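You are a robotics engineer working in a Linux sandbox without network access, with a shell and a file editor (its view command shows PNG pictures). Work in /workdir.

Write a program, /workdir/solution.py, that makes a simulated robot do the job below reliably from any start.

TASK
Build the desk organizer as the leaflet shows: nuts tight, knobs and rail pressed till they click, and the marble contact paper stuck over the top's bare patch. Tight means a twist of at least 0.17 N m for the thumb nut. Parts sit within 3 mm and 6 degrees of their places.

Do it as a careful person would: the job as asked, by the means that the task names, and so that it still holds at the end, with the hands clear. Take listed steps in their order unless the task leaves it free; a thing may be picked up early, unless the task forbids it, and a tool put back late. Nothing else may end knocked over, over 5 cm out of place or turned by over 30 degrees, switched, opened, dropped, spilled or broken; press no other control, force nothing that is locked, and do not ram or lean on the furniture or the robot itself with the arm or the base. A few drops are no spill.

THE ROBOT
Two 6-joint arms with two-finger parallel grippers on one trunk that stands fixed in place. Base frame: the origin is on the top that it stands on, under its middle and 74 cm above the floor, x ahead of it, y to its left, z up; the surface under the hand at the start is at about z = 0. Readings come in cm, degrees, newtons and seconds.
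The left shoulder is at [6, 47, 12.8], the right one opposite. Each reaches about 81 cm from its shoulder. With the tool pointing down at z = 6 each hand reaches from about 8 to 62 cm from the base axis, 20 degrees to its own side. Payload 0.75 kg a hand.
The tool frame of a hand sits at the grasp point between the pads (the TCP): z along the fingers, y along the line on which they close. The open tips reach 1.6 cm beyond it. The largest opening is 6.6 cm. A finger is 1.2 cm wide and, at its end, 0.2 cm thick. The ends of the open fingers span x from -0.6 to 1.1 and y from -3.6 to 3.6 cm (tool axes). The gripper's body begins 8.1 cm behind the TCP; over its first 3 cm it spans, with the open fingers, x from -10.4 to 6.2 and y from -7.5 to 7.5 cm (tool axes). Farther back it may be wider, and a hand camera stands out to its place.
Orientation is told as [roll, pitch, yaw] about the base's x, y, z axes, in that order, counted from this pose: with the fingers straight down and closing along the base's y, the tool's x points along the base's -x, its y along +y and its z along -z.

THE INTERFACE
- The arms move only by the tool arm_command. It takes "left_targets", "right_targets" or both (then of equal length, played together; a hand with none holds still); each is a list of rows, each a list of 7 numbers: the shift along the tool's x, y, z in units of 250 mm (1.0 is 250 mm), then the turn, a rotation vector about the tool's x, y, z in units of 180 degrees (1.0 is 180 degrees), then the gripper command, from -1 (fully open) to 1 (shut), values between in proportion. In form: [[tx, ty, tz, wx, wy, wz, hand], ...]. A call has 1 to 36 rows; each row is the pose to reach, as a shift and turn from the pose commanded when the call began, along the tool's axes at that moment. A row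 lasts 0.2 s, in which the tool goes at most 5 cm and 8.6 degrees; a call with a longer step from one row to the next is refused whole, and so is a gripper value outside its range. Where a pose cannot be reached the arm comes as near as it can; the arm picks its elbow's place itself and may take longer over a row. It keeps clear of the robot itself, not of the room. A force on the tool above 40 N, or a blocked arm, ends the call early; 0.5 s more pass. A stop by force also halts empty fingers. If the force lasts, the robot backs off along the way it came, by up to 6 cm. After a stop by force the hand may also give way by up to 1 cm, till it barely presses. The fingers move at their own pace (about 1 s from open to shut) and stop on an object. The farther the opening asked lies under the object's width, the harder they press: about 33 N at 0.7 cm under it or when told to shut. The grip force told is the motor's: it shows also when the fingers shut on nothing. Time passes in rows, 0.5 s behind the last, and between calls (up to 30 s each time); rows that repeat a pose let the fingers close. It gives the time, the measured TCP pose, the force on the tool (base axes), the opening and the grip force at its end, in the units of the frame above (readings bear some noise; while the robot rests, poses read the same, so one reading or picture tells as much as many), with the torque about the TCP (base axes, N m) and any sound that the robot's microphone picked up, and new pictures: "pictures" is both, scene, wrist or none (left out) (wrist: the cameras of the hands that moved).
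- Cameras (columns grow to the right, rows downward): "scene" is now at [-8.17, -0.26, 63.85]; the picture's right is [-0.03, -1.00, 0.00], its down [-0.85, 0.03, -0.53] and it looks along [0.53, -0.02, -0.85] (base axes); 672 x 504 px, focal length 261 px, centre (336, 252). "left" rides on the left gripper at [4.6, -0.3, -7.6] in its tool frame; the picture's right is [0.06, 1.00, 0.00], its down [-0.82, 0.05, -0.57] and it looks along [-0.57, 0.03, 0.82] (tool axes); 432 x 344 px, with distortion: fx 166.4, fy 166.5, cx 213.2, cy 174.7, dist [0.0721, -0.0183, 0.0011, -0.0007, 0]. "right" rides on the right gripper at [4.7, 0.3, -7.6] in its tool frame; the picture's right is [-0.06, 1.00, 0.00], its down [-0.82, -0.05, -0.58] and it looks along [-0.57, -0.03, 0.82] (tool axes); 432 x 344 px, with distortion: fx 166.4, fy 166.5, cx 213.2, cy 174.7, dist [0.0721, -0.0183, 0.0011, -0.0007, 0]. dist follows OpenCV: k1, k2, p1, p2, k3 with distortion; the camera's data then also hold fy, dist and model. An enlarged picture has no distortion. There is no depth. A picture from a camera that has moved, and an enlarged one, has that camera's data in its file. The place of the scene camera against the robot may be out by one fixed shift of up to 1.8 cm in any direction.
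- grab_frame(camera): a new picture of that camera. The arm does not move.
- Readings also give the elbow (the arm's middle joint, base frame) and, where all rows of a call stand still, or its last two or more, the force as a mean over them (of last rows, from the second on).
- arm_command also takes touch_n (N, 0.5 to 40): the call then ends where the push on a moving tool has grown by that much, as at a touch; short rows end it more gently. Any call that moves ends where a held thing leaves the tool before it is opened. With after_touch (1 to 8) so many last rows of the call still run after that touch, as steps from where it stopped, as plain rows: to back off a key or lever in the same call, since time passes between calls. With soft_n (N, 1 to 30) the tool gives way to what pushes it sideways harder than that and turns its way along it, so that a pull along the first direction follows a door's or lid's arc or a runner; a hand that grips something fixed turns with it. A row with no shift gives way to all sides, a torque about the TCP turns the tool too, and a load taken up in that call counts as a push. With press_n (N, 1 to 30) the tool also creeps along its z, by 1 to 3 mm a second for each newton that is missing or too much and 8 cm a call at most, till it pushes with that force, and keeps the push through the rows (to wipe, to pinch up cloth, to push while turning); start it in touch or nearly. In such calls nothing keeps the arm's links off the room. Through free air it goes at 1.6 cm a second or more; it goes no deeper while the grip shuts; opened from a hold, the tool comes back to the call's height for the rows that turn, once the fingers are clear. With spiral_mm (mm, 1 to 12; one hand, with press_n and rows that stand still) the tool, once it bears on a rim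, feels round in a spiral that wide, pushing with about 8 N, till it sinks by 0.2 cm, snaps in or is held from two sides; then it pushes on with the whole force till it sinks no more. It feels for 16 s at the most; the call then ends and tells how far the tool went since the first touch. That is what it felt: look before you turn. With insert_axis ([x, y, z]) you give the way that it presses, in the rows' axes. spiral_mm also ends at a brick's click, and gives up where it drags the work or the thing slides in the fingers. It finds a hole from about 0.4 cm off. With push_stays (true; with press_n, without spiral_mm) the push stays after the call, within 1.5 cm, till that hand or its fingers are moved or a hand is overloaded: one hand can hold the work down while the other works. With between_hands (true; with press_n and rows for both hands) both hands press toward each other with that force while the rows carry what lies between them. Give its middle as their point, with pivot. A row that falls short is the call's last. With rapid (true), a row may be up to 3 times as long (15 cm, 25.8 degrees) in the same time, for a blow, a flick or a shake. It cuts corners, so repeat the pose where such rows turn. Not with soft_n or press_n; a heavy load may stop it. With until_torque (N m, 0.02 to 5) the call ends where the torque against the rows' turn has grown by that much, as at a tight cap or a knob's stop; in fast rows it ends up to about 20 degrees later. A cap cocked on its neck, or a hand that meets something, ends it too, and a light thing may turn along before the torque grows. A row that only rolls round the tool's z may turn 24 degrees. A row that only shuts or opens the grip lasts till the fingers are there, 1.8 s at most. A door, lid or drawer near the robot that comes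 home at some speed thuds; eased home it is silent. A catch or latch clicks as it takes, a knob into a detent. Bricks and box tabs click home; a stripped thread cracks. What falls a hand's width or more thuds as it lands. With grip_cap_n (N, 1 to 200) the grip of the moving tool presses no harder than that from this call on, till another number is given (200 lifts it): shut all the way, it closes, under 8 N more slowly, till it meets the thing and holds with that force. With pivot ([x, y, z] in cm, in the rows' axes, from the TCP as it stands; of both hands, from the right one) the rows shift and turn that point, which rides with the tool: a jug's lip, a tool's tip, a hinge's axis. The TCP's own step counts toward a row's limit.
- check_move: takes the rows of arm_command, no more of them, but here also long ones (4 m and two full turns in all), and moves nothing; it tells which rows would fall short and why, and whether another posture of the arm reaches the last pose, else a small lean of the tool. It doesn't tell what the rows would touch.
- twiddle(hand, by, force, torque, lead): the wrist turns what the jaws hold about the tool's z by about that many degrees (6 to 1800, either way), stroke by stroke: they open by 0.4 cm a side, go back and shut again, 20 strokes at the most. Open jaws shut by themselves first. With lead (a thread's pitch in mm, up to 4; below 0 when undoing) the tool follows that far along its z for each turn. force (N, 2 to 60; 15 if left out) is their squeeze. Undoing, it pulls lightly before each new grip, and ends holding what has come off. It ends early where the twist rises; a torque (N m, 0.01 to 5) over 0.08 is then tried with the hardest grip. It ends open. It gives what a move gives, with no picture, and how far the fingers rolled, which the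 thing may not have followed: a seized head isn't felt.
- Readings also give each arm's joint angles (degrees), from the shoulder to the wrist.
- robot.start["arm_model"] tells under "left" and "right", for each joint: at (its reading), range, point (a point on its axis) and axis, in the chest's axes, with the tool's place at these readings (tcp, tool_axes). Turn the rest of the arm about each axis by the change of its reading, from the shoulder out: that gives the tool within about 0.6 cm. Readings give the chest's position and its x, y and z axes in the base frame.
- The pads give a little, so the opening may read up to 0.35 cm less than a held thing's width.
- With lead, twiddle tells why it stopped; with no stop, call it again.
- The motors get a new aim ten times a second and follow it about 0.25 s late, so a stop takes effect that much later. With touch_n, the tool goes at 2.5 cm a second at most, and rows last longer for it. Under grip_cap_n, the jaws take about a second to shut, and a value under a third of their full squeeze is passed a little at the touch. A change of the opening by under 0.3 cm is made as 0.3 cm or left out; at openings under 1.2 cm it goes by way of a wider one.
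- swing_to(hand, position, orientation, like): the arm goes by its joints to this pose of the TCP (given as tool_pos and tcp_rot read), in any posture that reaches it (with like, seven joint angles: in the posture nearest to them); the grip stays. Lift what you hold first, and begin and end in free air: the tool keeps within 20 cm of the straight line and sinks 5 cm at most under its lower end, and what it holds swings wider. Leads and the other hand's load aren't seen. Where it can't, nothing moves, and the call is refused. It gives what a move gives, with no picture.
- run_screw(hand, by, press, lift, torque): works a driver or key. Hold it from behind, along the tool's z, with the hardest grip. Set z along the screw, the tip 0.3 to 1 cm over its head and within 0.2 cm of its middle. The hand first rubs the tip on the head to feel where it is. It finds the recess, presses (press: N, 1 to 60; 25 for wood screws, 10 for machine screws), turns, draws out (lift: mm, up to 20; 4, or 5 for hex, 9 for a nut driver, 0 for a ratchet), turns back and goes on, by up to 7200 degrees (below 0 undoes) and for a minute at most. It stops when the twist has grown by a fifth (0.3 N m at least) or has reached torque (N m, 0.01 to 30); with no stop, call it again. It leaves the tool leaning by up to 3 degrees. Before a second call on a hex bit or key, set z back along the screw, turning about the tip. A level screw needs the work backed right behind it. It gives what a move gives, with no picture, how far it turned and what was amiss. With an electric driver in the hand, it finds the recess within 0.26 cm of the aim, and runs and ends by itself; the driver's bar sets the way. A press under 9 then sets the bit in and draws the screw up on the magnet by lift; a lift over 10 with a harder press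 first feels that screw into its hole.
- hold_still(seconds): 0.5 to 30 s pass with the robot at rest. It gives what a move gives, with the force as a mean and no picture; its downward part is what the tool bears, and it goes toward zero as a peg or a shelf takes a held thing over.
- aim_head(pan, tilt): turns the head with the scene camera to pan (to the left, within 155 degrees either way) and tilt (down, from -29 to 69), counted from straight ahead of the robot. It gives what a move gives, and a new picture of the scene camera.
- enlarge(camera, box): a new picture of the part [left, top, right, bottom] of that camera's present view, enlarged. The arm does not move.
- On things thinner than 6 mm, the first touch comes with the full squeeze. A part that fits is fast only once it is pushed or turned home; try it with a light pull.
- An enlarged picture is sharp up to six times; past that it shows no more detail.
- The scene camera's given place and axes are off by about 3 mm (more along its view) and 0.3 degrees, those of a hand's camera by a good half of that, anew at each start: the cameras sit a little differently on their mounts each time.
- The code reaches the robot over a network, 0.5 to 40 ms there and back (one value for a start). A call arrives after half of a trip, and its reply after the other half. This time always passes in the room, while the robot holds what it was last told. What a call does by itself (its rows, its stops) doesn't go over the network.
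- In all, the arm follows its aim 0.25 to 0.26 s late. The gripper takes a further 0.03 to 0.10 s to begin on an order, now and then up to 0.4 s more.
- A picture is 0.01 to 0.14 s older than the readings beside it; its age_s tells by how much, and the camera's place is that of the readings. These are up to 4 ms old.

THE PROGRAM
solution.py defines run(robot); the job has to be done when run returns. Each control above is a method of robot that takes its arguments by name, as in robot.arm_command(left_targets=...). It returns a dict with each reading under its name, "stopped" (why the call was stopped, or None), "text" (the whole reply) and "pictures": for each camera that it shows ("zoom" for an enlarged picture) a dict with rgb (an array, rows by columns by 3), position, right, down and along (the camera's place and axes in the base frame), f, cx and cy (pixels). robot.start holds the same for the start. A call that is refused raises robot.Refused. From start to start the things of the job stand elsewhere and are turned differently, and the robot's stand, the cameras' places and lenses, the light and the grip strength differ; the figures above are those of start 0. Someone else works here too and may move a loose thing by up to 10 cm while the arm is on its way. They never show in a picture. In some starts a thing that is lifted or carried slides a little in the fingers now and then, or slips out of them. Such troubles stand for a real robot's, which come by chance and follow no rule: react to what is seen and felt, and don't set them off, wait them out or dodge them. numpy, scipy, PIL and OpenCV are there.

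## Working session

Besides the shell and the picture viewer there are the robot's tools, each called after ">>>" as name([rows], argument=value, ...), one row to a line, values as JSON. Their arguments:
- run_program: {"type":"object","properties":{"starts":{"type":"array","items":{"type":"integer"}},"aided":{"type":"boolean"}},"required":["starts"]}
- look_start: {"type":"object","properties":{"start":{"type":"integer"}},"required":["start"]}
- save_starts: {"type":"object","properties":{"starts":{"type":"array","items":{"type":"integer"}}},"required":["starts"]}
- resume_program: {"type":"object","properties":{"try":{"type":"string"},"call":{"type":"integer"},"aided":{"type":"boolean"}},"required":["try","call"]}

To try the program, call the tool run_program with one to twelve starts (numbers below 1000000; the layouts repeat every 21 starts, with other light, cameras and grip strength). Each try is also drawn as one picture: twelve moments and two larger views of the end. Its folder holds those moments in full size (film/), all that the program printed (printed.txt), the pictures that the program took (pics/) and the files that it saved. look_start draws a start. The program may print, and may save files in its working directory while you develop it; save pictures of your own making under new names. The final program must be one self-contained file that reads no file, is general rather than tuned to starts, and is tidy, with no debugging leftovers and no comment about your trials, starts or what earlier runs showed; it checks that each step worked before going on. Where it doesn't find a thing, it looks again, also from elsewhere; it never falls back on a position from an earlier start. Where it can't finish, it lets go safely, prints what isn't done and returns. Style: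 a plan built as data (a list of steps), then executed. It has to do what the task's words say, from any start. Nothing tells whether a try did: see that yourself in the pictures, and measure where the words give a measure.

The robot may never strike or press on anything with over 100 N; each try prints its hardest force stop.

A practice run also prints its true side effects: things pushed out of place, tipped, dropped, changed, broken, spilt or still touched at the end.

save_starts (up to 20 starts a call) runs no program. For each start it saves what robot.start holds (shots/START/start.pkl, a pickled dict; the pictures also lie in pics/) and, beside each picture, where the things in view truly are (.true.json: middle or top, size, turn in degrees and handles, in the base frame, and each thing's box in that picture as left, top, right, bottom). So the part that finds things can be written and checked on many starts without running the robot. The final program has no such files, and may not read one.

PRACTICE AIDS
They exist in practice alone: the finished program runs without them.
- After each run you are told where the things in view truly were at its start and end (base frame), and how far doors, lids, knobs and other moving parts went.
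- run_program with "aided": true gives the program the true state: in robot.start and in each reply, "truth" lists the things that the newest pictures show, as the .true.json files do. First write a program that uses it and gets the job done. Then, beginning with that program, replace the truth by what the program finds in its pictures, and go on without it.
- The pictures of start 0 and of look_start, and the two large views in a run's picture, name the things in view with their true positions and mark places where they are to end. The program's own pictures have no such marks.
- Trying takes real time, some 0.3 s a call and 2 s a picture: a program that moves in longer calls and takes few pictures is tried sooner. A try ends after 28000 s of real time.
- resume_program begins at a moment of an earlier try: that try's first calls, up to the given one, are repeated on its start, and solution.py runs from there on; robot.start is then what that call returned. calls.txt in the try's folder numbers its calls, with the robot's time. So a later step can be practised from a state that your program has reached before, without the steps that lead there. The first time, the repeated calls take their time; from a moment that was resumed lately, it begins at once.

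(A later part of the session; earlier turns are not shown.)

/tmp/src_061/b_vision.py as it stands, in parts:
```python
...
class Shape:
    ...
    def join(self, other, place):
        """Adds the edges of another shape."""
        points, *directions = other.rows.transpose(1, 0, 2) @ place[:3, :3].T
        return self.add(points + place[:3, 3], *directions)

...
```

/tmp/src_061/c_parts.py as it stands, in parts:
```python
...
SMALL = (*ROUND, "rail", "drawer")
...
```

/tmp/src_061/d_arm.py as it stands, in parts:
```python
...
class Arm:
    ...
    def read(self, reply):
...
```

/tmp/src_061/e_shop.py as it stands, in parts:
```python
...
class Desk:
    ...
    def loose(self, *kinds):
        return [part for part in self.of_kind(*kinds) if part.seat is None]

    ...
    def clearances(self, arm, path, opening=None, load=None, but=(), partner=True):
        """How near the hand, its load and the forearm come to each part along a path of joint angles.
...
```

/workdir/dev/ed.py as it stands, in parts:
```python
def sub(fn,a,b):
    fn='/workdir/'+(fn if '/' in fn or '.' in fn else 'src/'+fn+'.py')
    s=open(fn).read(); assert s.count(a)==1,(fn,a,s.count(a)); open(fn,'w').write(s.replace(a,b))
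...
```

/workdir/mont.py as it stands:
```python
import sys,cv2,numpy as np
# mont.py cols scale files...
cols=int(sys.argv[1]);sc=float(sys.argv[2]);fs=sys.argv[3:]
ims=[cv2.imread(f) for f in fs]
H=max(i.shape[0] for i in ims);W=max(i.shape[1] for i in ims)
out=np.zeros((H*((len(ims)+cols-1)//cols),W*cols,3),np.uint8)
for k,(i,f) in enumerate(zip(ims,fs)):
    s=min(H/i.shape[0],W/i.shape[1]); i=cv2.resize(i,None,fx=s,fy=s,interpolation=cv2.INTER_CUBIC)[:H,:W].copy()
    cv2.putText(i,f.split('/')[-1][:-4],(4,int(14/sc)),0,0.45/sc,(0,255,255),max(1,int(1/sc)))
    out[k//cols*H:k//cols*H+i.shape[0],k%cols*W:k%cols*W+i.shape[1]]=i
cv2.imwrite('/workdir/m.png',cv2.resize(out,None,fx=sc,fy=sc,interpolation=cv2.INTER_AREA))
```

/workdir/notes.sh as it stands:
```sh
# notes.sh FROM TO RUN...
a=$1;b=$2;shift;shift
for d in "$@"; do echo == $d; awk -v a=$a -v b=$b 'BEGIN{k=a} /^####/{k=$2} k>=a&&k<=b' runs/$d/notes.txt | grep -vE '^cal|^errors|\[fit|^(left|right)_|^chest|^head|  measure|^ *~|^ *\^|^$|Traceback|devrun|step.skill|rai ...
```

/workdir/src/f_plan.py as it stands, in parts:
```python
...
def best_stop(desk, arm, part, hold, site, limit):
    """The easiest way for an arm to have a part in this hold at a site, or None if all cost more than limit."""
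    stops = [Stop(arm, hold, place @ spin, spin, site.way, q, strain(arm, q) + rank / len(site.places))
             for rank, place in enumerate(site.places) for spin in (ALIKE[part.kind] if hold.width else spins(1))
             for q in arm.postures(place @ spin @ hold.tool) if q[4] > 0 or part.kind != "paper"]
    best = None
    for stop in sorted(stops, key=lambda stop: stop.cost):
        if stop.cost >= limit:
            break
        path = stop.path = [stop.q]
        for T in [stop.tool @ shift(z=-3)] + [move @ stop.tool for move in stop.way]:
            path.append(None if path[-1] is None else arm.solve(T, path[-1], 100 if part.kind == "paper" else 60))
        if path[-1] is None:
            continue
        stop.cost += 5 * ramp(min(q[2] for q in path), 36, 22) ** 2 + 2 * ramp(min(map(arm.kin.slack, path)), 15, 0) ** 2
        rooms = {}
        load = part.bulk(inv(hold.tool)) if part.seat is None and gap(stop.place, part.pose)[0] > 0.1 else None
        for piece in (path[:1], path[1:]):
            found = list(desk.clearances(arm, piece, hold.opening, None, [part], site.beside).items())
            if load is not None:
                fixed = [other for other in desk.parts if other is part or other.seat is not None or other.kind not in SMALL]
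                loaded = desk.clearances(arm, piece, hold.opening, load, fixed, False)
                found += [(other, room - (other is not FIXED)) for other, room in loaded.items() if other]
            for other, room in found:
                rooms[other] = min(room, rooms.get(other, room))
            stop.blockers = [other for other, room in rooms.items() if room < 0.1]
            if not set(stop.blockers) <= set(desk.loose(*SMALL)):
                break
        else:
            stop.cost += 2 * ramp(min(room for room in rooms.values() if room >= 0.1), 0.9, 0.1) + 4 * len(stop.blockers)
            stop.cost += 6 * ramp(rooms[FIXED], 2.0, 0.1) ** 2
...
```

View /workdir/m.png

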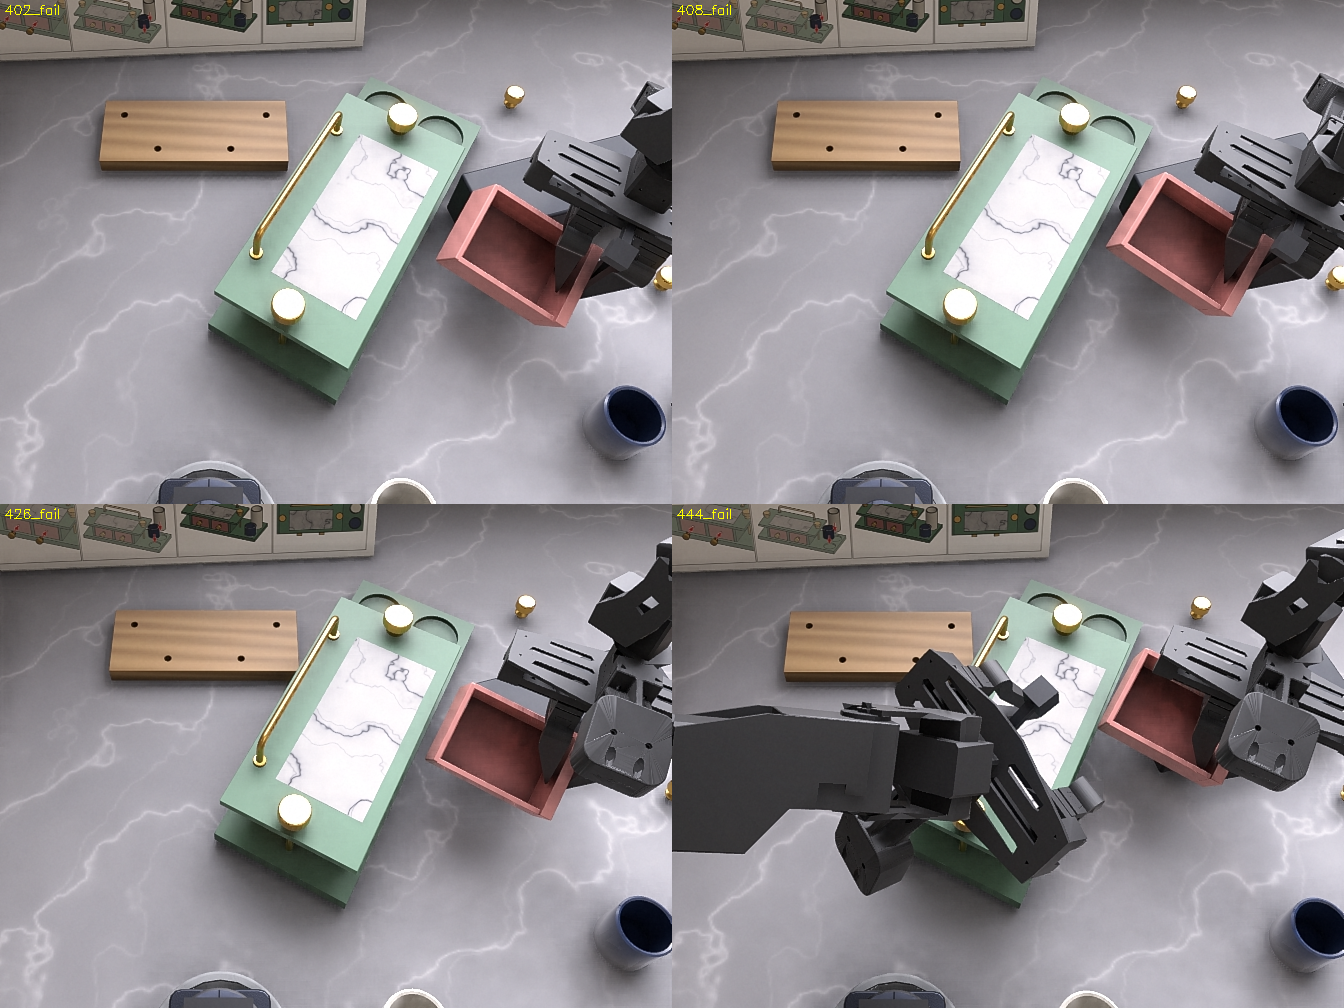

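```bash
cd /workdir/dev; cat > /tmp/e.py <<'E'
from ed import *
sub('f_plan','''                fixed = [other for other in desk.parts if other is part or other.seat is not None or other.kind not in SMALL]
                loaded = desk.clearances(arm, piece, hold.opening, load, fixed, False)
''','''                loaded = desk.clearances(arm, piece, hold.opening, load, hosts, False)
''')
sub('f_plan','''    best = None
    for stop in sorted(stops''','''    best, hosts = None, {part} | set(desk.parts) - set(desk.loose(*SMALL, *FURNITURE * (part.kind in SMALL)))
    for stop in sorted(stops''')
E
python3 - < /tmp/e.py; cat /tmp/k3.py; cat wy.py | head -30; sed -n 75,290p ../src/d_arm.py
```

```text
import sys;R=sys.argv[1:];sys.argv=sys.argv[:1]+['0'];sys.path.insert(0,'/workdir/dev')
from wy import *
import time,h_steps,itertools
acc=itertools.accumulate;last=[]
def spy(g,initial):
    last.clear()
    def gg():
        for c in g: last.append(round(float(c)));yield c
    return acc(gg(),initial=initial)
h_steps.itertools=type('I',(),dict(accumulate=spy,starmap=itertools.starmap,product=itertools.product))
for run in R:
    rows=[]
    h_steps.note=lambda *w: rows.append((round(float(w[3][0])),w[1].round().tolist(),round(w[2]),list(last)))
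    desk=ld(run,'s1');t=time.time();T=h_steps.best_base_pose(desk)
    print(run,T[:2,3],yaw_of(T),len(rows),round(time.time()-t))
    for r in rows[:4]+sorted([r for r in rows if len(r[3])>10])[:5]: print('  ',r)
import sys,pickle;sys.path.insert(0,'/workdir/dev')
from why import *
import boot
def ld(run,k):
    d=boot.load(type('R',(),{'start':{},'Refused':Exception})(),f'/workdir/runs/{run}/{k}.pkl');return d
if __name__=='__main__':
  k=int(sys.argv[1])
  for run in sys.argv[2:]:
    d=ld(run,f's{k}');st=PLAN[k];site=seat_site(st.kind,d.base.pose@st.seat)
    print(run,d.base.pose[:2,3],yaw_of(d.base.pose),d.left.errors[:6])
    for p in d.loose(st.kind): print(' take',p.pose[:3,3]);why(d,p,take_site(p))
    print(' leave');why(d,p,site)
    print([(p.kind,p.pose[:2,3].round().tolist(),round(yaw_of(p.pose))) for p in d.of_kind(*FURNITURE)])
        self.errors = np.zeros(len(self.SPREAD))
        self.held = self.hold = self.partner = None
        # Poses that lead out of the work in hand, and postures in which it has failed.
        self.exit, self.shunned = [], []
        self.heard = ""
        self.read(start)
        self.mount = inv(self.kin.forward(self.q)) @ camera_pose(start["pictures"][name])
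        self.opening = OPEN
        self.forget_aim()

    # -- where it is --

    def read(self, reply):
        axes = Rotation.from_euler("xyz", reply[self.name + "_tcp_rot"], degrees=True).as_matrix()
        self.q = np.array(reply[self.name + "_joint angles"], float)[Kinematics.JOINTS]
        finer = self.kin.nearest(pose(reply[self.name + "_tool_pos"], axes) @ TOOL_DOWN, self.q)
        if finer is not None and np.abs(finer - self.q).max() < 3:
            self.q = finer
        self.width = reply[self.name + "_grip_width"]
        self.heard += " ".join(line for line in reply["text"].splitlines() if line.startswith("heard"))
        self.tool = self.tool_at(self.q)
        if self.held:
            self.held.pose = self.tool @ self.held.grasp

    def foot(self, errors):
        return twist(np.append(errors[6:11], 0))

    def tool_at(self, q, errors=None):
        errors = self.errors if errors is None else errors
        return self.foot(errors) @ self.kin.forward(q + errors[:6])

    def camera_in_hand(self, errors=None):
        return self.mount @ twist((self.errors if errors is None else errors)[11:])

    def postures(self, T, margin=5.0):
        found = [q - self.errors[:6] for q in self.kin.postures(inv(self.foot(self.errors)) @ T, margin)]
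        return [q for q in found if q[2] > 22 and self.kin.slack(q) > margin / 2]

    def solve(self, T, near, within=100):
        """The joint angles for a pose close to the posture near, or None."""
        found = [q for q in self.postures(T, 1.0) if np.abs(q - near).max() < within]
        return min(found, key=lambda q: norm(q - near), default=None)

    def follow(self, poses, q):
        """Joint angles along straight lines through the poses, or None where they cannot be reached."""
        path, last = [], self.tool_at(q)
        for T in poses:
            distance, angle = gap(last, T)
            count = int(max(distance / 2.5, angle / 8)) + 1
            for k in range(count):
                q = self.solve(blend(last, T, (k + 1) / count), q)
                if q is None:
                    return None
                path.append(q)
            last = T
        return path

    def links(self, q):
        _, points, _ = self.kin.chain(q + self.errors[:6])
        return [beam(points[1], points[2], 4.5), beam(points[2], points[3], 3.6)]

    def body(self, q, local):
        """These points of the hand and twelve along the forearm, in a posture; and a few along the middle of both."""
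        tool, joints, _ = self.kin.chain(q + self.errors[:6])
        tool = self.foot(self.errors) @ tool
        forearm = np.linspace(joints[2], apply(tool, [0, 0, -20]), 12)
        return np.vstack([apply(tool, local), forearm]), np.vstack([forearm, apply(tool, [[0, 0, -11], [0, 0, -3]])])

    def boxes(self, q=None):
        """The boxes that the arm fills now, or in a posture."""
        q = self.q if q is None else q
        return hand_boxes(self.tool_at(q), self.width) + self.links(q)

    # -- moving --

    def sag(self, q):
        tool, points, axes = self.kin.chain(q)
        centres = np.array([(points[1] + 2 * points[2]) / 3, 0.4 * points[2] + 0.6 * points[3],
                            points[3] + 9 * tool[:3, 2]])
        weights = np.array([5.43, 5.0, 5.15]) * (np.arange(6)[:, None] <= [1, 2, 4])
        levers = (weights[..., None] * (centres - points[:, None])).sum(axis=1) / 100
        return -self.GIVE * (axes[:, 0] * levers[:, 1] - axes[:, 1] * levers[:, 0])

    def forget_aim(self):
        """After a call that chose its own way, the last command is taken to be where the arm rests."""
        self.goal, self.side, self.bias = self.q.copy(), np.zeros(6), np.zeros(6)
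        self.aim = self.kin.forward(self.q - self.sag(self.q))
        self.aim_known = False

    def send(self, aims, **options):
        """One call with these commanded poses as its rows."""
        grip = float(np.clip(1 - 2 * self.opening / OPEN, -1, 1))
        rows = [(twist_of(inv(self.aim) @ T) / [25, 25, 25, 180, 180, 180]).tolist() + [grip] for T in aims]
        reply = self.robot.arm_command(**{self.name + "_targets": rows}, **options)
        self.aim = aims[-1]
        if "hand out of reach" in reply["text"]:
            reply["stopped"] = reply["stopped"] or "it fell short"
        for arm in (self, self.partner):
            arm.read(reply)
        if reply["stopped"] or "press_n" in options:
            self.forget_aim()
        if "now the measured one" in (reply["stopped"] or ""):
            self.aim = self.kin.forward(self.q)
        return reply

    def play(self, path, speed=22.0, rest=0, exact=False, **options):
        """Runs through a list of joint angles at speed cm/s at most."""
        aims, place = [], self.kin.forward(self.goal)
        path, lengths = np.array([self.goal, *path]), [0.0]
        for before, q, pace in zip(path, path[1:], np.resize(speed, len(path))):
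            last, place = place, self.kin.forward(q)
            distance, angle = gap(last, place)
            lengths.append(lengths[-1] + max(distance / (0.2 * pace), angle / 7.5, np.abs(q - before).max() / 10, 1e-6))
            lengths[-1] = np.ceil(lengths[-1]) if exact else lengths[-1]
        for length in np.linspace(0, lengths[-1], int(np.ceil(lengths[-1])) + 1)[1:]:
            q = np.array([np.interp(length, lengths, column) for column in path.T])
            self.side = np.clip(self.side + (q - self.goal) / 0.03, -1, 1)
            self.bias *= np.exp(-np.abs(q - self.goal).max() / 30)
            self.goal = q
            last, aim = aims[-1] if aims else self.aim, self.kin.forward(q - self.sag(q) + self.BAND * self.side + self.bias)
            distance, angle = gap(last, aim)
            count = int(max(distance / 4.9, angle / 8.5)) + 1
            aims += [blend(last, aim, (k + 1) / count) for k in range(count)]
        aims += aims[-1:] * rest
        for first in range(0, len(aims), 36):
            reply = self.send(aims[first:first + 36], **options)
            if reply["stopped"] and not options:
                raise (OutOfReach if "short" in reply["stopped"] else Trouble)(f"the {self.name} arm was stopped: {reply['stopped']}")
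            if reply["stopped"]:
                break
        return reply

    def swing(self, q):
        aim = self.kin.forward(q - self.sag(q))
        angles = Rotation.from_matrix((aim @ TOOL_DOWN)[:3, :3]).as_euler("xyz", degrees=True)
        self.read(self.robot.swing_to(hand=self.name, position=aim[:3, 3].tolist(), orientation=angles.tolist(),
                                      like=np.insert(q, 2, 0).tolist()))
        self.forget_aim()
        self.goal, self.aim, self.aim_known = q.copy(), aim, True

    def move(self, *poses, speed=10.0, **options):
        """Goes in straight lines through the poses."""
        path = self.follow(poses, self.goal)
        if path is None:
            raise OutOfReach(f"the {self.name} arm does not reach that far")
        return self.play(path, speed, exact=True, **options)

    def levers(self, point):
        """Shift of a point of the tool, and turn of the tool, for a degree at each joint."""
        jacobian = self.kin.jacobian(self.q + self.errors[:6])
        jacobian[:3] += np.radians(np.cross(jacobian[3:].T, self.tool[:3, :3] @ point)).T
        return jacobian

    def surest_step(self, change, point, weights):
        """The joint step for a small change of pose that leaves the least to the joints' friction."""
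        choices, levers, wanted = [], weights @ self.levers(point), weights @ change
        for moved in itertools.product((0, 1), (0, 1), (0, 1), (1,), (1,), (0, 1)):
            effect = levers * moved
            step = np.linalg.solve(effect.T @ effect + 0.3 * np.eye(6), effect.T @ wanted)
            doubt = (0.03 + 0.3 * self.BAND * (step * self.side < 0)) * norm(effect, axis=0)
            choices.append((norm(wanted - effect @ step) ** 2 + doubt @ doubt, step))
        return min(choices, key=lambda choice: choice[0])[1]

    def take_stock(self):
        """Learns from where the joints have come to rest how far they trail their commands."""
        if np.greater(gap(self.tool_at(self.goal), self.tool), (1.5, 5)).any():
            raise Trouble(f"something is in the way of the {self.name} arm")
        self.bias = np.clip(self.bias + self.goal - self.q, -1.5, 1.5)
        self.goal = self.q.copy()

    def settle(self, T, point, weights, tries=4):
        """Nudges the arm till a point of the tool is where the pose T puts it."""
        for _ in range(tries):
            miss = np.concatenate([apply(T, point) - apply(self.tool, point), rotvec_of(T @ inv(self.tool))])
            self.take_stock()
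            if np.abs(weights @ miss).max() < 1:
                return
            self.play([self.q + self.surest_step(miss, point, weights)], rest=1)

    def nudge(self, point, changes, weights):
        """Shifts a point of the tool and turns the tool by a few small amounts, all counted from the present goal."""
        steps = [self.surest_step(np.resize(np.append(change, [0] * 3), 6), point, weights) for change in changes]
        self.play([self.goal + step for step in steps], speed=2, exact=True)

    def back_off(self, distance):
        """Draws the hand back along its fingers, as straight as the arm can."""
        path = self.follow([self.tool @ shift(z=-distance)], self.goal)
        change = np.append(-distance * self.tool[:3, 2], np.zeros(3))
        self.play(path or [self.q + self.surest_step(change, TIP, tolerance(EZ, 0.2, 0.2, 3))], 6)

    def push(self, point, force, rows=4):
        """Winds up the joints so that a point of the tool pushes with this force; the next move ends it."""
        wind = self.GIVE * (force @ self.levers(point)[:3]) / np.radians(100)
        onward = self.surest_step(np.append(force, np.zeros(3)) / 3, point, tolerance(EZ, 0.03, 0.03, 0.5))
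        aim = self.kin.forward(self.q - self.sag(self.q) + self.bias + wind + self.BAND * np.clip(onward, -1, 1))
        self.goal = self.q.copy()
        return self.send([blend(self.aim, aim, (k + 1) / rows) for k in range(rows)])

    @property
    def rolled(self):
        return self.kin.sense * self.q[5]

    def roll(self, angle, step=22.0, **options):
        """Turns the hand about its own axis."""
        count = int(abs(angle) / step) + 1
        self.goal[5] += self.kin.sense * angle
        self.side[5] = np.sign(self.kin.sense * angle)
        return self.send([self.aim @ turn(EZ, angle * (k + 1) / count) for k in range(count)], **options)

    def grip(self, opening, **options):
        self.opening = opening
        self.send([self.aim] * 2, **options)
        return self.width
```

```bash
cd /tmp; (python3 /tmp/k3.py 061_start95 > /tmp/o1 2>&1 &); python3 /tmp/k3.py 061_start100 2>&1 | cut -c1-200; cut -c1-200 /tmp/o1; cat /workdir/dev/why.py | head -30; python3 /workdir/dev/wy.py 17 061_start95 2>&1 | tail -5 | cut -c1-400
```

```text
061_start100 [ 23. -10.] -29.999999999999996 35 143
   (134, [22.0, 1.0], 86, [0, 0, 25, 25, 1, 2, 3, 1, 1, 0, 3, 1, 1, 0, 25, 25, 0])
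   (90, [24.0, 1.0], -90, [0, 0, 1, 25, 1, 25, 2, 0, 1, 0, 2, 0, 1, 0, 25, 1, 0])
   (93, [24.0, -2.0], -90, [0, 0, 3, 25, 3, 25, 2, 0, 2, 0, 2, 0, 2, 0, 25])
   (89, [24.0, 4.0], -90, [0, 0, 0, 25, 1, 25, 2, 0, 1, 0, 2, 0, 1, 0, 25, 1, 0])
   (23, [23.0, -10.0], -30, [0, 0, 0, 0, 1, 1, 2, 0, 2, 0, 2, 0, 2, 0, 1, 2, 0])
   (46, [19.0, 1.0], -105, [0, 0, 1, 25, 1, 5, 2, 0, 2, 0, 2, 0, 2])
   (46, [20.0, 7.0], -105, [0, 0, 0, 3, 1, 1, 2, 0, 2, 0, 2, 0, 2, 0, 25, 1, 0])
   (47, [19.0, 7.0], -90, [0, 0, 0, 25, 0, 2, 1, 0, 1, 0, 1, 0, 1, 0, 4])
   (48, [22.0, -5.0], -60, [0, 0, 25, 0, 2, 1, 2, 0, 3, 0, 2, 0, 3, 0, 3, 1, 0])
061_start95 [17.147 10.831] -90.17983607984746 13 89
   (29, [17.0, 11.0], -90, [0, 0, 0, 2, 0, 1, 1, 0, 2, 0, 1, 0, 2, 0, 2, 2, 9])
   (30, [30.0, 1.0], -90, [0, 0, 0, 0, 1, 1, 6, 0, 1, 4, 6, 0, 1, 4])
   (31, [30.0, -2.0], -90, [0, 0, 0, 0, 1, 1, 6, 0, 2, 4, 6, 0, 2, 4])
   (31, [28.0, 3.0], -90, [0, 0, 0, 0, 1, 2, 6, 0, 1, 4, 6, 0, 1, 4])
   (29, [17.0, 11.0], -90, [0, 0, 0, 2, 0, 1, 1, 0, 2, 0, 1, 0, 2, 0, 2, 2, 9])
   (30, [30.0, 1.0], -90, [0, 0, 0, 0, 1, 1, 6, 0, 1, 4, 6, 0, 1, 4])
   (30, [33.0, 0.0], -90, [0, 0, 0, 0, 1, 1, 6, 0, 2, 4, 6, 0, 2, 4])
   (31, [28.0, -4.0], -90, [0, 0, 0, 0, 2, 2, 1, 0, 2, 0, 1, 0, 2, 0, 4, 1, 9])
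   (31, [28.0, 3.0], -90, [0, 0, 0, 0, 1, 2, 6, 0, 1, 4, 6, 0, 1, 4])
from fake import *
import collections
def why(desk,part,site,arms=None,short=False):
    for arm in arms or desk.arms:
        out=[]
        for i,hold in enumerate(site.holds or HOLDS[part.kind]):
            r='.'
            for place in site.places:
              for spin in ALIKE[part.kind]:
                T=place@spin@hold.tool
                for q in arm.postures(T):
                    bad=[(getattr(o,'kind',str(o))[:3]) for o,v in desk.clearances(arm,[q],hold.opening,None,[part],False).items() if v<.1]
                    r='+'.join(bad) or 'path'
            s=best_stop(desk,arm,part,hold,site,20)
            out.append(f'{s.cost:.0f}' if s else r)
        if set(out)!={'.'}: print('  ',arm.name[0],dict(collections.Counter(out)) if short else ' '.join(out))
def S(P,offs=(np.eye(4),),way=UP,holds=None): return Site([P@o for o in offs],[P@m@inv(P) for m in way],holds)
if __name__=='__main__':
  edge=np.array([0,3.7,0]);raised=lambda a,h:shift(z=h)@turn_about(edge,EX,-a)
  for n in map(int,sys.argv[2:]):
    desk=make(n);B=desk.base.pose;k=sys.argv[1];p=desk.of_kind(k)[0];print(n,p.pose[:2,3],round(yaw_of(p.pose)),B[:2,3])
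    desk.parts=[q for q in desk.parts if q.kind not in('upright','back')]
    if k!='top': desk.put(desk.of_kind('top')[0],B@shift(MIDDLE,0,7))
    why(desk,p,Site([p.pose]))
    why(desk,p,{'paper':S(B@shift(MIDDLE,-1,7.4),[shift(z=1.8)],[raised(25,1),raised(55,3)]),'top':S(B@shift(MIDDLE,0,7),[shift(z=1.2)@turn(EX,11)]),'rail':S(B@shift(MIDDLE,4.6,6.7))}[k],{'paper':[desk.right],'top':[desk.left]}.get(k))
   r sta 1 0 0 0 0 0 0 0 0 0 fix path fix . . . . . . . . . . . . . . tal+sta sta sta sta . . 10 6 1 1 . . . . tal+lea tal
 leave
   l bas+top+Non Non Non Non Non Non fix+Non fix+Non fix+Non fix+Non fix+Non fix+Non . . . . . . fix . fix . fix . path . path . path path path path path path path path path path path fix fix fix fix fix
   r . . . . . . . . . . fix+Non fix+Non fix+Non fix+Non fix+Non fix+Non fix+Non fix+bas+Non fix+top fix . fix . fix . path . . . . . . . . . . . . path fix fix fix fix fix
[('leaflet', [55.0, 6.0], -89), ('rack', [48.0, 33.0], -76), ('bag', [43.0, 62.0], -90), ('block', [48.0, 4.0], -92), ('stand', [40.0, -29.0], -90)]
```

```bash
cd /workdir; sh notes.sh 19 19 061_start85 | grep -vE "way |tried|^ [a-z_.]*\(|TRUE knob \[-7" | head -64 | cut -c1-140
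```

```text
== 061_start85
#### 19 press the right knob in call 1075 t 1374.7 real 2681 cpu 185
leg knob True right 5.5 2.64 [34.98 11.35 135.74 70.24 55.14 42.37] [84.64 40.73 74.32 -41.31 83.04 92.31] []
d_arm.Trouble: the knob is not where it was
 TRUE knob [16. -15.4 .8] yaw -7 tilt 76 [-.6, 2.2]
leg knob True right 5.45 2.64 [91.19 13.3 121.92 -30.13 60.19 124.34] [84.65 40.71 74.33 -41.31 83.05 92.31] []
 gripped knob 1.62 [.05 .06 -.07 -.3 -.09 -.35]
 seen [.15 -.21 1.9 -.12 .32 -.62]
 lined [-.11 -.13 -.02 -.15 .47 .21]
 seen [-.15 -.14 1.14 -.64 .77 .4]
 lined [.13 .1 -.05 -.27 .95 .08]
reach top left .0 [62.7 37.5 60.47 . 82.97 5.28] []
 seen [.06 .09 1.18 .78 1.16 .53]
 lined [-.01 .12 .04 -.26 .53 .15]
d_arm.Trouble: the knob or its seat is not to be seen
 TRUE knob [.4 -6.9 4.] yaw -1 tilt 91 [2.7, 5.2]
 seen [-.2 -.03 1.95 -.65 .49 .43]
 lined [-.03 .01 -.08 .21 -.21 .13]
 seen [-.13 -.06 1.08 -.27 -.18 -.13]
 lined [.01 -.05 .06 .43 .52 -.34]
reach top left .48 [57.75 45.2 47.93 12.66 95.87 -29.39] []
d_arm.Trouble: the knob or its seat is not to be seen
 TRUE knob [.6 -7.2 4.2] yaw 1 tilt 90 [3.0, 5.5]
 seen [-.02 -.17 1.9 1.89 -1.27 .3]
 lined [-.02 .11 -. .32 .02 -.41]
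 seen [-.04 .06 1.21 -.14 -.37 -.64]
 lined [-.01 .08 .01 .08 .17 -.28]
reach top left .18 [62.35 37.04 61.32 .08 82.53 64.85] []
 seen [-.29 .12 1.02 -.33 .27 .69]
 lined [.06 -.03 -.04 -1.05 -.26 .61]
 seen [.04 -.05 .81 -.86 .14 .37]
 lined [-.01 .09 -.05 -.2 .37 .69]
 feel [-.02 .19 .41]
 feel [-.02 .19 .41]
 feel [-.02 .19 .41]
 feel [-.02 .19 .41]
 press 3 [22.21 .74 4.88] [-3.0, 5.1, -1.2] 
 press 6 [22.26 .83 4.8] [-5.4, 9.6, -.6] 
 press 8 [22.28 .86 4.76] [-8.2, 5.9, -.6] 
 press 10 [22.29 .94 4.76] [-10.4, 9.8, -.9] 
 press 12 [22.3 .95 4.76] [-10.4, 11.2, .6] 
 seen [-.36 .31 .21 .95 .01 .64]
 press 6 [22.26 .87 5.12] [-4.7, 5.6, -1.0] 
 press 10 [22.29 .89 5.12] [-9.6, 1.6, -.3] 
 press 13 [22.31 .92 5.13] [-10.6, 8.9, 1.0] 
 press 15 [22.31 .92 5.14] [-11.7, 7.9, .6] 
 seen [-.07 -.18 .19 -.96 -.24 -.18]
 lined [-.02 -.22 -.71 -.29 -.21 -.49]
 seen [-.05 -.27 .22 -.07 -.31 -.22]
 lined [-.04 -.24 -.7 -.68 .5 .27]
 feel [-.04 -.24 .2]
 feel [-.04 -.24 .2]
 feel [-.04 -.24 .2]
 feel [-.04 -.24 .2]
 press 3 [22.41 .49 5.36] [-10.1, -.2, -.1] 
 press 6 [22.41 .49 5.38] [-10.1, -.9, .1] 
 press 8 [22.43 .5 5.39] [-10.4, -.9, -.4] 
 press 10 [22.43 .5 5.4] [-11.2, -1.8, .8] 
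 press 12 [22.44 .5 5.4] [-10.8, -1.8, .1] 
 seen [-.08 -.29 .16 -.72 .31 .36]
 raise (OutOfReach if "short" in reply["stopped"] else Trouble)(f"the {self.name} arm was stopped: {reply['stopped']}")
d_arm.OutOfReach: the right arm was stopped: it fell short
 TRUE knob [.6 -6.2 4.4] yaw 1 tilt 91 [3.1, 5.6]
 seen [.75 -.13 2.72 -.04 -3.29 -.24]
```

```bash
cd /workdir; sh notes.sh 18 18 061_start90 | grep -vE "way |tried|^ [a-z_.]*\(|press [0-9]" | head -50 | cut -c1-140;  sh notes.sh 19 19 061_start86 | grep -vE "way |tried|^ [a-z_.]*\(|press [0-9]" | head -18 | cut -c1-140
```

```text
== 061_start90
#### 18 press the left knob in call 1050 t 1342.4 real 2684 cpu 233
leg knob True right 3.83 1.34 [32.44 43.01 78.07 66.72 35.43 -92.87] [82.06 39.09 74.77 -41.86 65.6 -82.3] []
 gripped knob 1.63 [-.01 .08 .12 .04 .18 -.63]
 seen [-.59 -.11 1.51 .19 -3.19 -.13]
 lined [.06 .12 -.06 .45 1.45 -.11]
 seen [.09 .14 1.11 .42 .4 -.1]
 lined [.01 -.02 .05 -.03 .89 -.02]
reach top left .01 [57.61 34.81 65.1 -.4 81.18 -28.22] []
 seen [.08 -.03 1.18 -.01 1.52 -.1]
 lined [.03 .08 -.09 .21 2.03 -.43]
 seen [.01 .06 .8 .35 2.2 -.49]
 lined [.02 -.13 -.07 .08 1.89 -.24]
 feel [.06 -.21 .49]
 feel [.06 -.21 .49]
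 feel [.06 -.21 .49]
 feel [.06 -.21 .49]
 seen [.02 -.4 .5 .67 4.59 1.29]
 seen [.04 -.09 1.37 -.19 -1.49 .19]
 lined [.01 .04 -.01 -.15 .93 -.12]
 seen [.03 .05 .9 -.18 1.77 -.13]
 lined [-.08 .02 .02 -.24 2.67 -.04]
 feel [-.05 .03 .55]
 feel [. -.12 .53]
 feel [-.04 .19 .51]
 feel [-.07 . .52]
 TRUE knob [-17.7 11.71 1.3] yaw 5 tilt 0 [.0, 2.6]
 TRUE knob [-7.31 -6.27 4.7] yaw -111 tilt 87 [3.7, 5.6]
 seen [.18 -.13 2.23 .06 -2.76 -.09]
 lined [. .06 -.08 -.24 .47 -.06]
 seen [-.08 .06 1.08 -.29 1.29 -.08]
 lined [-.05 .05 -.06 -.24 .08 .4]
reach top left .02 [57.24 34.79 65.08 -.5 81.16 31.36] []
 seen [-.01 .09 1.22 -.04 .77 .4]
 lined [-.21 -.17 .02 -.65 -.34 .95]
 seen [-.19 -.15 .93 -.52 .96 .95]
 lined [-.04 -.06 .02 -.62 .46 .94]
 feel [-.07 -.03 .49]
 feel [-.07 -.03 .49]
 feel [-.07 -.03 .49]
 feel [-.07 -.03 .49]
 seen [-.15 -.04 .52 .55 .33 1.99]
 seen [-.16 -.13 1.31 .17 -1.86 .6]
 lined [.06 -.09 -.02 -.58 1.07 .3]
 seen [.05 -.09 .91 -.59 1.81 .29]
 lined [.06 .14 -.09 -.24 2.62 -.2]
 feel [.04 .19 .57]
 feel [-.16 -.18 .51]
 feel [-.26 -.02 .56]
 feel [.3 .1 .56]
== 061_start86
#### 19 press the right knob in call 1026 t 1364.3 real 2699 cpu 205
leg knob True right 6.14 2.64 [2.16 35.5 91.06 51.29 72.76 57.3] [88.06 51.08 57.49 -40.59 97.35 84.66] []
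 gripped knob 1.62 [-.05 -.03 .11 .12 -.17 -.17]
 seen [-.19 .02 1.46 -.05 -.48 -.16]
 lined [-.01 .07 -.04 -.38 -1.99 .04]
d_arm.Trouble: the knob or its seat is not to be seen
 TRUE knob [-7.3 -5.63 4.] yaw -180 tilt 90 [2.7, 5.2]
 TRUE knob [.43 -7.69 4.2] yaw -178 tilt 91 [3.0, 5.3]
 seen [.33 .24 2.44 -.39 -.34 -.29]
 lined [-.03 -.02 -.09 -.05 .03 -.2]
 seen [-.02 -.02 1.11 -.18 .41 -.12]
 lined [-.02 -.02 -.09 -.18 .41 -.12]
reach top left .0 [65.5 34.8 64.96 -.48 77.42 3.39] []
 seen [-.12 -.23 1. .33 .83 .13]
 lined [.03 -.05 -.1 .43 .24 -.41]
 seen [.03 -.09 .83 -.11 .51 -.41]
 lined [.05 -.01 -.09 .39 .41 -.32]
```

```bash
cd /workdir; for r in runs/058_* runs/061_*; do awk -v r=$r '/^#### .*knob in/{on=1;if(s)print r,s; s=""} /^#### .*cup/{on=0} on&&/^leg knob True/{s=s" "substr($4,1,1)" h"$6} on&&/press 3 /{s=s" p"} on&&/press [0-9]+ .*snap/&&!f{s=s" SNAP"$2} on&&/^FAILED/{s=s" F"} END{if(s)print r,s}' $r/notes.txt; done | cut -c6-150; grep -n -B12 "^FAILED" runs/061_start85/notes.txt | grep -E "fit|measure" | tail -42 | head -26 | cut -c1-130
```

```text
058_start68  r h2.46 p SNAP10
058_start68  r h2.46 p SNAP8
058_start70  r h2.46 p SNAP12 F F
058_start70  l h2.46 p SNAP8
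058_start73  r h2.21 p SNAP8
058_start73  r h2.21 p SNAP13
058_start74  l h0.71 p SNAP10
058_start74  l h0.71 p SNAP10
058_start75  l h0.71 p SNAP10
058_start75  l h2.46 p SNAP10
058_start76  r h2.46 p SNAP8 F
058_start76  r h2.46 p SNAP10
058_start77  l h1.66 p SNAP10
058_start77  r h2.46 p SNAP6
058_start82  l h1.0 p SNAP13
058_start82  l h1.34 p SNAP10
061_start102  l h0.71 p SNAP12
061_start102  r h2.46 p SNAP10
061_start85  l h1.66 p SNAP10
061_start85  r h2.64 F r h2.64 F F p p F F F F
061_start86  l h1.66 p SNAP10
061_start86  r h2.64 F p SNAP12
061_start90  r h1.34 p F p F p p SNAP10
061_start90  l h1.0 p p p SNAP10
061_start92  l h1.34 p SNAP10
061_start92  r h2.21 p SNAP10
061_start93  l h0.71 p SNAP10
061_start93  l h2.64 p SNAP12
061_start99  r h2.64 p SNAP10
061_start99  r h2.46 p p SNAP8
1200-  measure top 0.81 [8, 11, 57, 88, 0, 49] [ 0.01 -0.   -0.   -0.02 -0.03 -0.03]
1201-  measure drawer 0.67 [26, 0, 20] [ 0.13  0.03 -0.26 -0.36  0.49  0.3 ]
1202-  measure knob 0.61 [60, 22, 4] [ 0.05  0.01 -0.06 -0.06  0.02 -0.05]
1241-  measure drawer 0.9 [28, 0, 28] [ 0.02  0.05 -0.06 -0.66  0.5   0.51]
1242-  measure knob 0.57 [58, 5, 2] [-0.01  0.02  0.08 -0.03  0.36  0.01]
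1243-  [fit 466 call 1162]
1244-  measure base 0.75 [4, 8, 57, 72, 0, 53] [ 0.01 -0.02 -0.   -0.01 -0.    0.03]
1245-  measure top 0.75 [4, 8, 57, 72, 0, 53] [ 0.    0.    0.   -0.03 -0.   -0.04]
1246-  measure drawer 0.91 [25, 0, 27] [ 0.01  0.06 -0.03  0.11  0.29  0.7 ]
1247-  measure knob 0.54 [58, 5, 2] [-0.02  0.02  0.09 -0.04  0.34 -0.01]
1248-  [fit 469 call 1162]
1249-  measure base 0.77 [4, 8, 57, 72, 0, 53] [-0.04 -0.06 -0.   -0.   -0.   -0.14]
1250-  measure top 0.77 [4, 8, 57, 72, 0, 53] [ 0.   -0.    0.   -0.03  0.   -0.  ]
1251-  measure drawer 0.9 [21, 0, 26] [ 0.04  0.09  0.19  0.25 -2.97  1.11]
1252-  measure knob 0.54 [58, 5, 2] [ 0.    0.02  0.06 -0.03  0.38  0.01]
1344-  [fit 497 call 1249]
1345-  measure base 0.78 [4, 0, 51, 103, 0, 40] [ 0.05  0.04  0.01 -0.   -0.    0.05]
1346-  measure top 0.78 [4, 0, 51, 103, 0, 40] [ 0.01 -0.    0.    0.02  0.01 -0.06]
1347-  measure drawer 0.9 [26, 0, 0] [ 0.05  0.03  0.04 -0.09  0.3   0.01]
1348-  measure knob 0.79 [60, 0, 0] [-0.02 -0.    0.06 -0.02  0.07 -0.01]
1392-  [fit 513 call 1284]
1393-  measure base 0.82 [4, 0, 58, 57, 0, 51] [-0.04  0.02  0.    0.    0.   -0.17]
1394-  measure top 0.82 [4, 0, 58, 57, 0, 51] [-0.   -0.01  0.   -0.04  0.    0.02]
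1395-  measure drawer 0.77 [10, 0, 0] [ 0.02  0.01  0.02  0.04  0.11 -0.04]
1396-  measure knob 0.8 [52, 0, 0] [-0.02  0.01  0.03  0.   -0.13 -0.01]
1444-  [fit 529 call 1334]
```

```bash
cd /workdir; a=$(awk '/^#### 18/{on=1} on&&/\[fit/{f=$2} on&&/feel/{print f;exit}' runs/061_start90/notes.txt); b=$(awk '/^#### 19/{on=1} on&&/\[fit/{f=$2} on&&/FAILED/{print f;exit}' runs/061_start86/notes.txt); echo $a $b; python3 mont.py 1 1.0 runs/061_start85/fits/{466,497}.jpg runs/061_start90/fits/$a.jpg runs/061_start86/fits/$b.jpg; python3 -c "
import cv2;print(cv2.imread('m.png').shape)"
```

```text
400 428
(2056, 648, 3)
```

View /workdir/m.png

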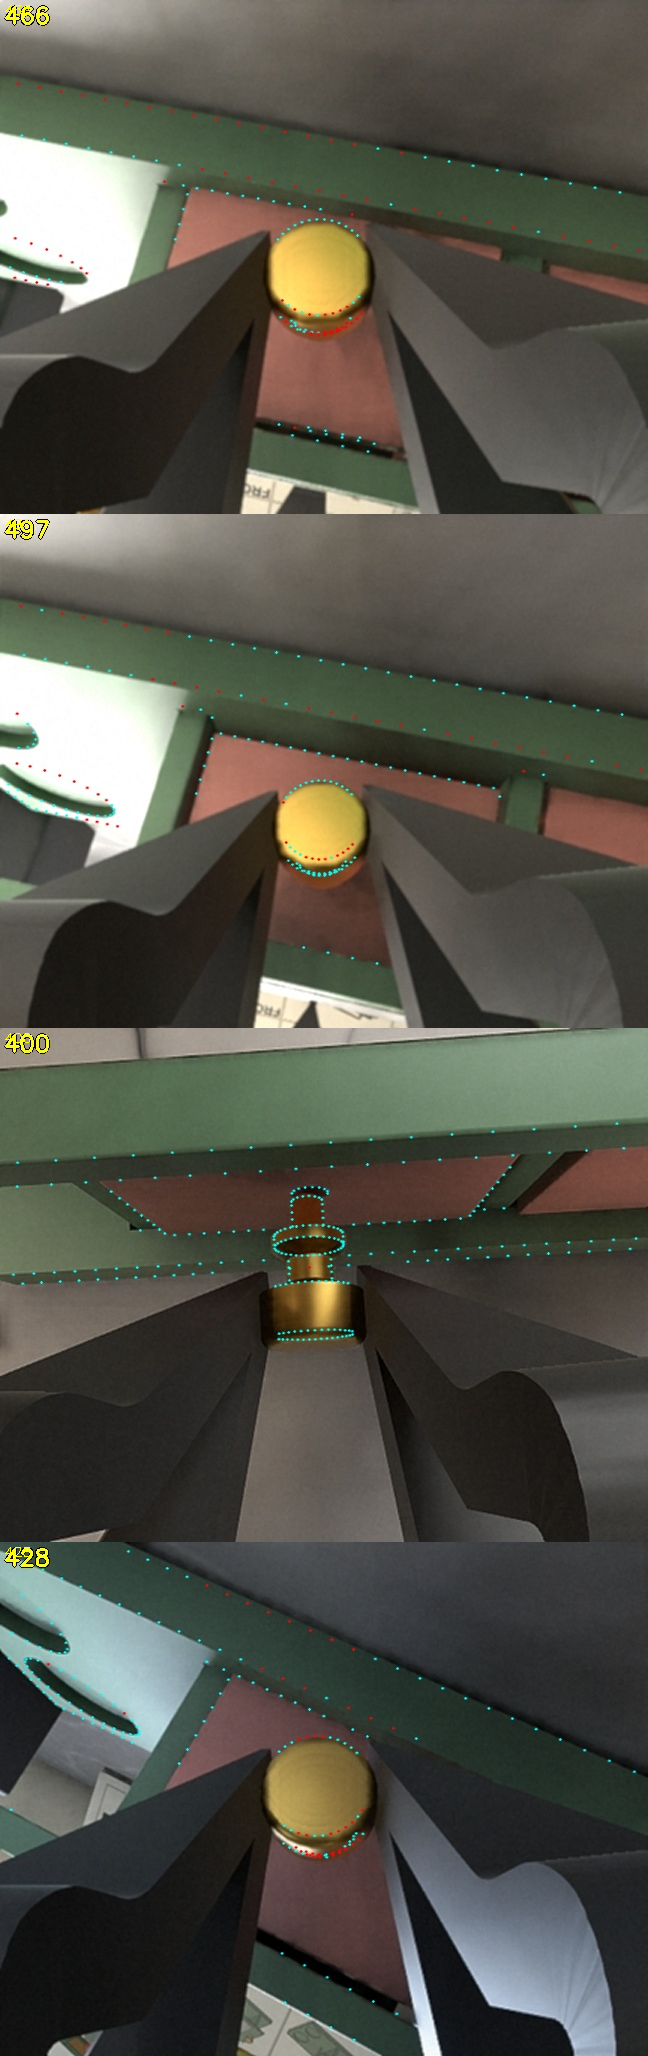

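```bash
cd /workdir; grep -n "RECORD\|def record" -A7 dev/boot.py | head -40 | cut -c1-260; grep -n "def show_truth" -A12 dev/boot.py | cut -c1-260; ls runs/061_start90/rec | head -3;  for r in runs/058_* runs/061_*; do awk -v r=$r '/^#### .*knob in/{on=1;f=0} /^#### .*cup/{on=0} on&&/lined/{l=$0} on&&/feel/&&!f{f=1;print substr(r,15),l,$0}' $r/notes.txt; done | sed 's/  */ /g;s/\[ /[/g;s/\b0\./\./g' | awk '{print $1,$3,$4,$5,"|",$(NF-3),$(NF-2),$(NF-1),$NF}' | paste - - 
```

```text
80:def record(desk,views,doubts):
81-    os.makedirs('rec',exist_ok=True);r=desk.robot
82-    for o in (desk,*desk.arms): o.robot=None
83-    keep=desk.scene,desk.lenses;desk.scene=desk.lenses=None
84-    for v in views: v._log=None
85-    pickle.dump((desk,views,doubts),open(f'rec/{COUNT[0]+1:03d}.pkl','wb'))
86-    desk.scene,desk.lenses=keep
87-    for o in (desk,*desk.arms): o.robot=r
--
89:e_shop.RECORD=record
90-import builtins
91-def quiet(*words):
92-    with open('notes.txt','a') as f: print(*(np.round(w,2) if isinstance(w,(np.ndarray,float)) else w for w in words),file=f)
93-if START>=0:
94-    for m in list(sys.modules.values()):
95-        if getattr(m,'note',None) is e_shop.note and m is not e_shop: m.note=quiet
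96-    e_shop.note=note=quiet
102:def show_truth(desk,*kinds,rel=True):
103-    import io,contextlib
104-    b=io.StringIO()
105-    if not desk.robot.truth: return
106-    with contextlib.redirect_stdout(b): truth(desk,*kinds,rel=rel)
107-    note(b.getvalue().rstrip())
001.pkl
002.pkl
003.pkl
68 [-.02 -.03 -.01 | feel [-.01 -.01 .56]	68 [. -. -.06 | feel [.02 . .34]
70 [-.07 -.01 -.06 | feel [.07 .13 .59]	70 [.01 -.01 -.14 | feel [-.07 -.03 .39]
73 [.01 -.03 .06 | feel [-.03 .08 .36]	73 [.01 .03 -.05 | feel [.02 .08 .33]
74 [-.01 .03 -. | feel [-.05 .02 .58]	74 [. .03 . | feel [.02 -.01 .31]
75 [.03 .02 .03 | [-.04 .17 .3 ]	75 [-.03 .01 -. | feel [-.12 .06 .28]
76 [-.04 -.02 -.04 | feel [-.03 .03 .79]	76 [-.09 -.04 -.01 | feel [-.06 -.06 .54]
77 [.02 .01 .03 | feel [.03 -.25 .59]	77 [.05 .02 -.04 | feel [.08 -.04 .44]
82 [.02 .09 -.05 | feel [-.01 -.01 .42]	82 [-.02 .09 .05 | feel [-.05 .09 .38]
102 [.03 -.01 . | feel [.01 . .46]	102 [-. .01 -.02 | feel [-.04 -.03 .36]
85 [-.02 .04 .03 | feel [-.04 -.09 .63]	85 [-.01 .09 -.05 | feel [-.02 .19 .41]
86 [-. -.17 -.01 | feel [-.05 -.13 .64]	86 [.05 -.01 -.09 | feel [-.03 .02 .46]
90 [.02 -.13 -.07 | feel [.06 -.21 .49]	90 [-.08 -.04 .03 | feel [-.07 .12 .27]
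92 [.1 -.05 -.19 | feel [.08 -.17 .68]	92 [.02 .02 -.03 | feel [-.03 -.05 .32]
93 [-. . .03 | [.03 .01 .3 ]	93 [.04 .03 .02 | feel [.1 .07 .34]
99 [.03 -.08 -.15 | feel [-. .16 .61]	99 [.03 .02 -.05 | feel [.05 .06 .35]
```

```bash
cd /workdir; cat > /tmp/kn.py <<'E'
import re,glob
for r in sorted(glob.glob('runs/058_*')+glob.glob('runs/061_*')):
    t=open(r+'/notes.txt').read()
    for sec in t.split('#### ')[1:]:
        if 'knob in' not in sec.split('\n')[0]: continue
        out=[];x0=None
        for l in sec.split('\n'):
            n=[float(a) for a in re.findall(r'-?\d+\.?\d*',l)]
            if l.startswith('  feel'):
                s=f'{n[0]*100:.0f},{n[1]*100:.0f},{n[2]*100:.0f}'
                if not out or out[-1]!=s: out.append(s)
            if l.startswith('  press'):
                if n[0]==3: x0=n[1:4];out.append('P')
                last=f'{n[0]:.0f}N:{(n[1]-x0[0])*100:.0f}'
                if 'snap' in l: out+= [prev,'SNAP',last]
                elif n[0] in(12,15,20): out.append(last+f'({(n[2]-x0[1])*100:.0f},{(n[3]-x0[2])*100:.0f})')
                prev=last
            if l.startswith('FAILED'): out.append('F')
        print(r[14:],' '.join(out)[:330])
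E
python3 /tmp/kn.py
```

```text
68 -1,-1,56 10,-3,19 P 8N:22 SNAP 10N:38
68 2,0,34 P 6N:5 SNAP 8N:18
70 7,13,59 4,13,30 P 10N:35 SNAP 12N:52 F F
70 -7,-3,39 P 6N:9 SNAP 8N:22
73 -3,8,36 P 6N:10 SNAP 8N:33
73 2,8,33 P 12N:7(-2,10) 10N:72 SNAP 13N:81
74 -5,2,58 15,-5,26 P 8N:26 SNAP 10N:46
74 2,-1,31 P 8N:14 SNAP 10N:24
75 -4,17,30 P 8N:20 SNAP 10N:38
75 -12,6,28 P 8N:12 SNAP 10N:21
76 -3,3,79 -24,-6,65 -10,1,24 P 6N:2 SNAP 8N:15 F
76 -6,-6,54 -7,14,18 P 8N:5 SNAP 10N:15
77 3,-25,59 -25,3,38 P 8N:38 SNAP 10N:61
77 8,-4,44 P 3N:0 SNAP 6N:67
82 -1,-1,42 P 12N:44(-4,17) 10N:51 SNAP 13N:65
82 -5,9,38 P 8N:27 SNAP 10N:36
102 1,0,46 P 10N:38 SNAP 12N:51
102 -4,-3,36 P 8N:12 SNAP 10N:22
85 -4,-9,63 -8,-1,23 P 12N:45(-1,5) 6N:38 SNAP 10N:53
85 F F F -2,19,41 P 12N:9(21,-12) 15N:10(18,26) -4,-24,20 P 12N:3(1,4) F 5,9,73 -2,25,75 -5,-15,73 -15,0,74 F -4,18,81 -22,1,79 -8,9,83 -7,-13,85 F F
86 -5,-13,64 -16,-0,34 P 8N:41 SNAP 10N:58
86 F -3,2,46 P 10N:54 SNAP 12N:62
90 6,-21,49 P 12N:32(-21,1) 15N:43(-9,5) -5,3,55 0,-12,53 -4,19,51 -7,0,52 F -7,-3,49 P 12N:10(-9,4) 15N:11(-22,19) 4,19,57 -16,-18,51 -26,-2,56 30,10,56 F -10,-1,52 -17,10,52 7,2,50 P 12N:11(1,21) 15N:12(27,30) 0,4,51 7,16,54 -20,-19,20 P 8N:13 SNAP 10N:24
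90 -7,12,27 P 12N:19(1,13) 15N:19(-32,31) -9,-16,44 P 12N:13(-13,22) 20N:20(-31,-1) 19,-11,67 -18,-5,61 -1,19,33 P 8N:16 SNAP 10N:27
92 8,-17,68 4,7,26 P 8N:15 SNAP 10N:28
92 -3,-5,32 P 8N:15 SNAP 10N:28
93 3,1,30 P 8N:25 SNAP 10N:45
93 10,7,34 P 10N:42 SNAP 12N:53
99 -0,16,61 -8,3,39 P 8N:30 SNAP 10N:52
99 5,6,35 P 12N:18(-7,11) 15N:22(-20,8) -8,-3,62 0,-19,47 P 6N:28 SNAP 8N:43
```

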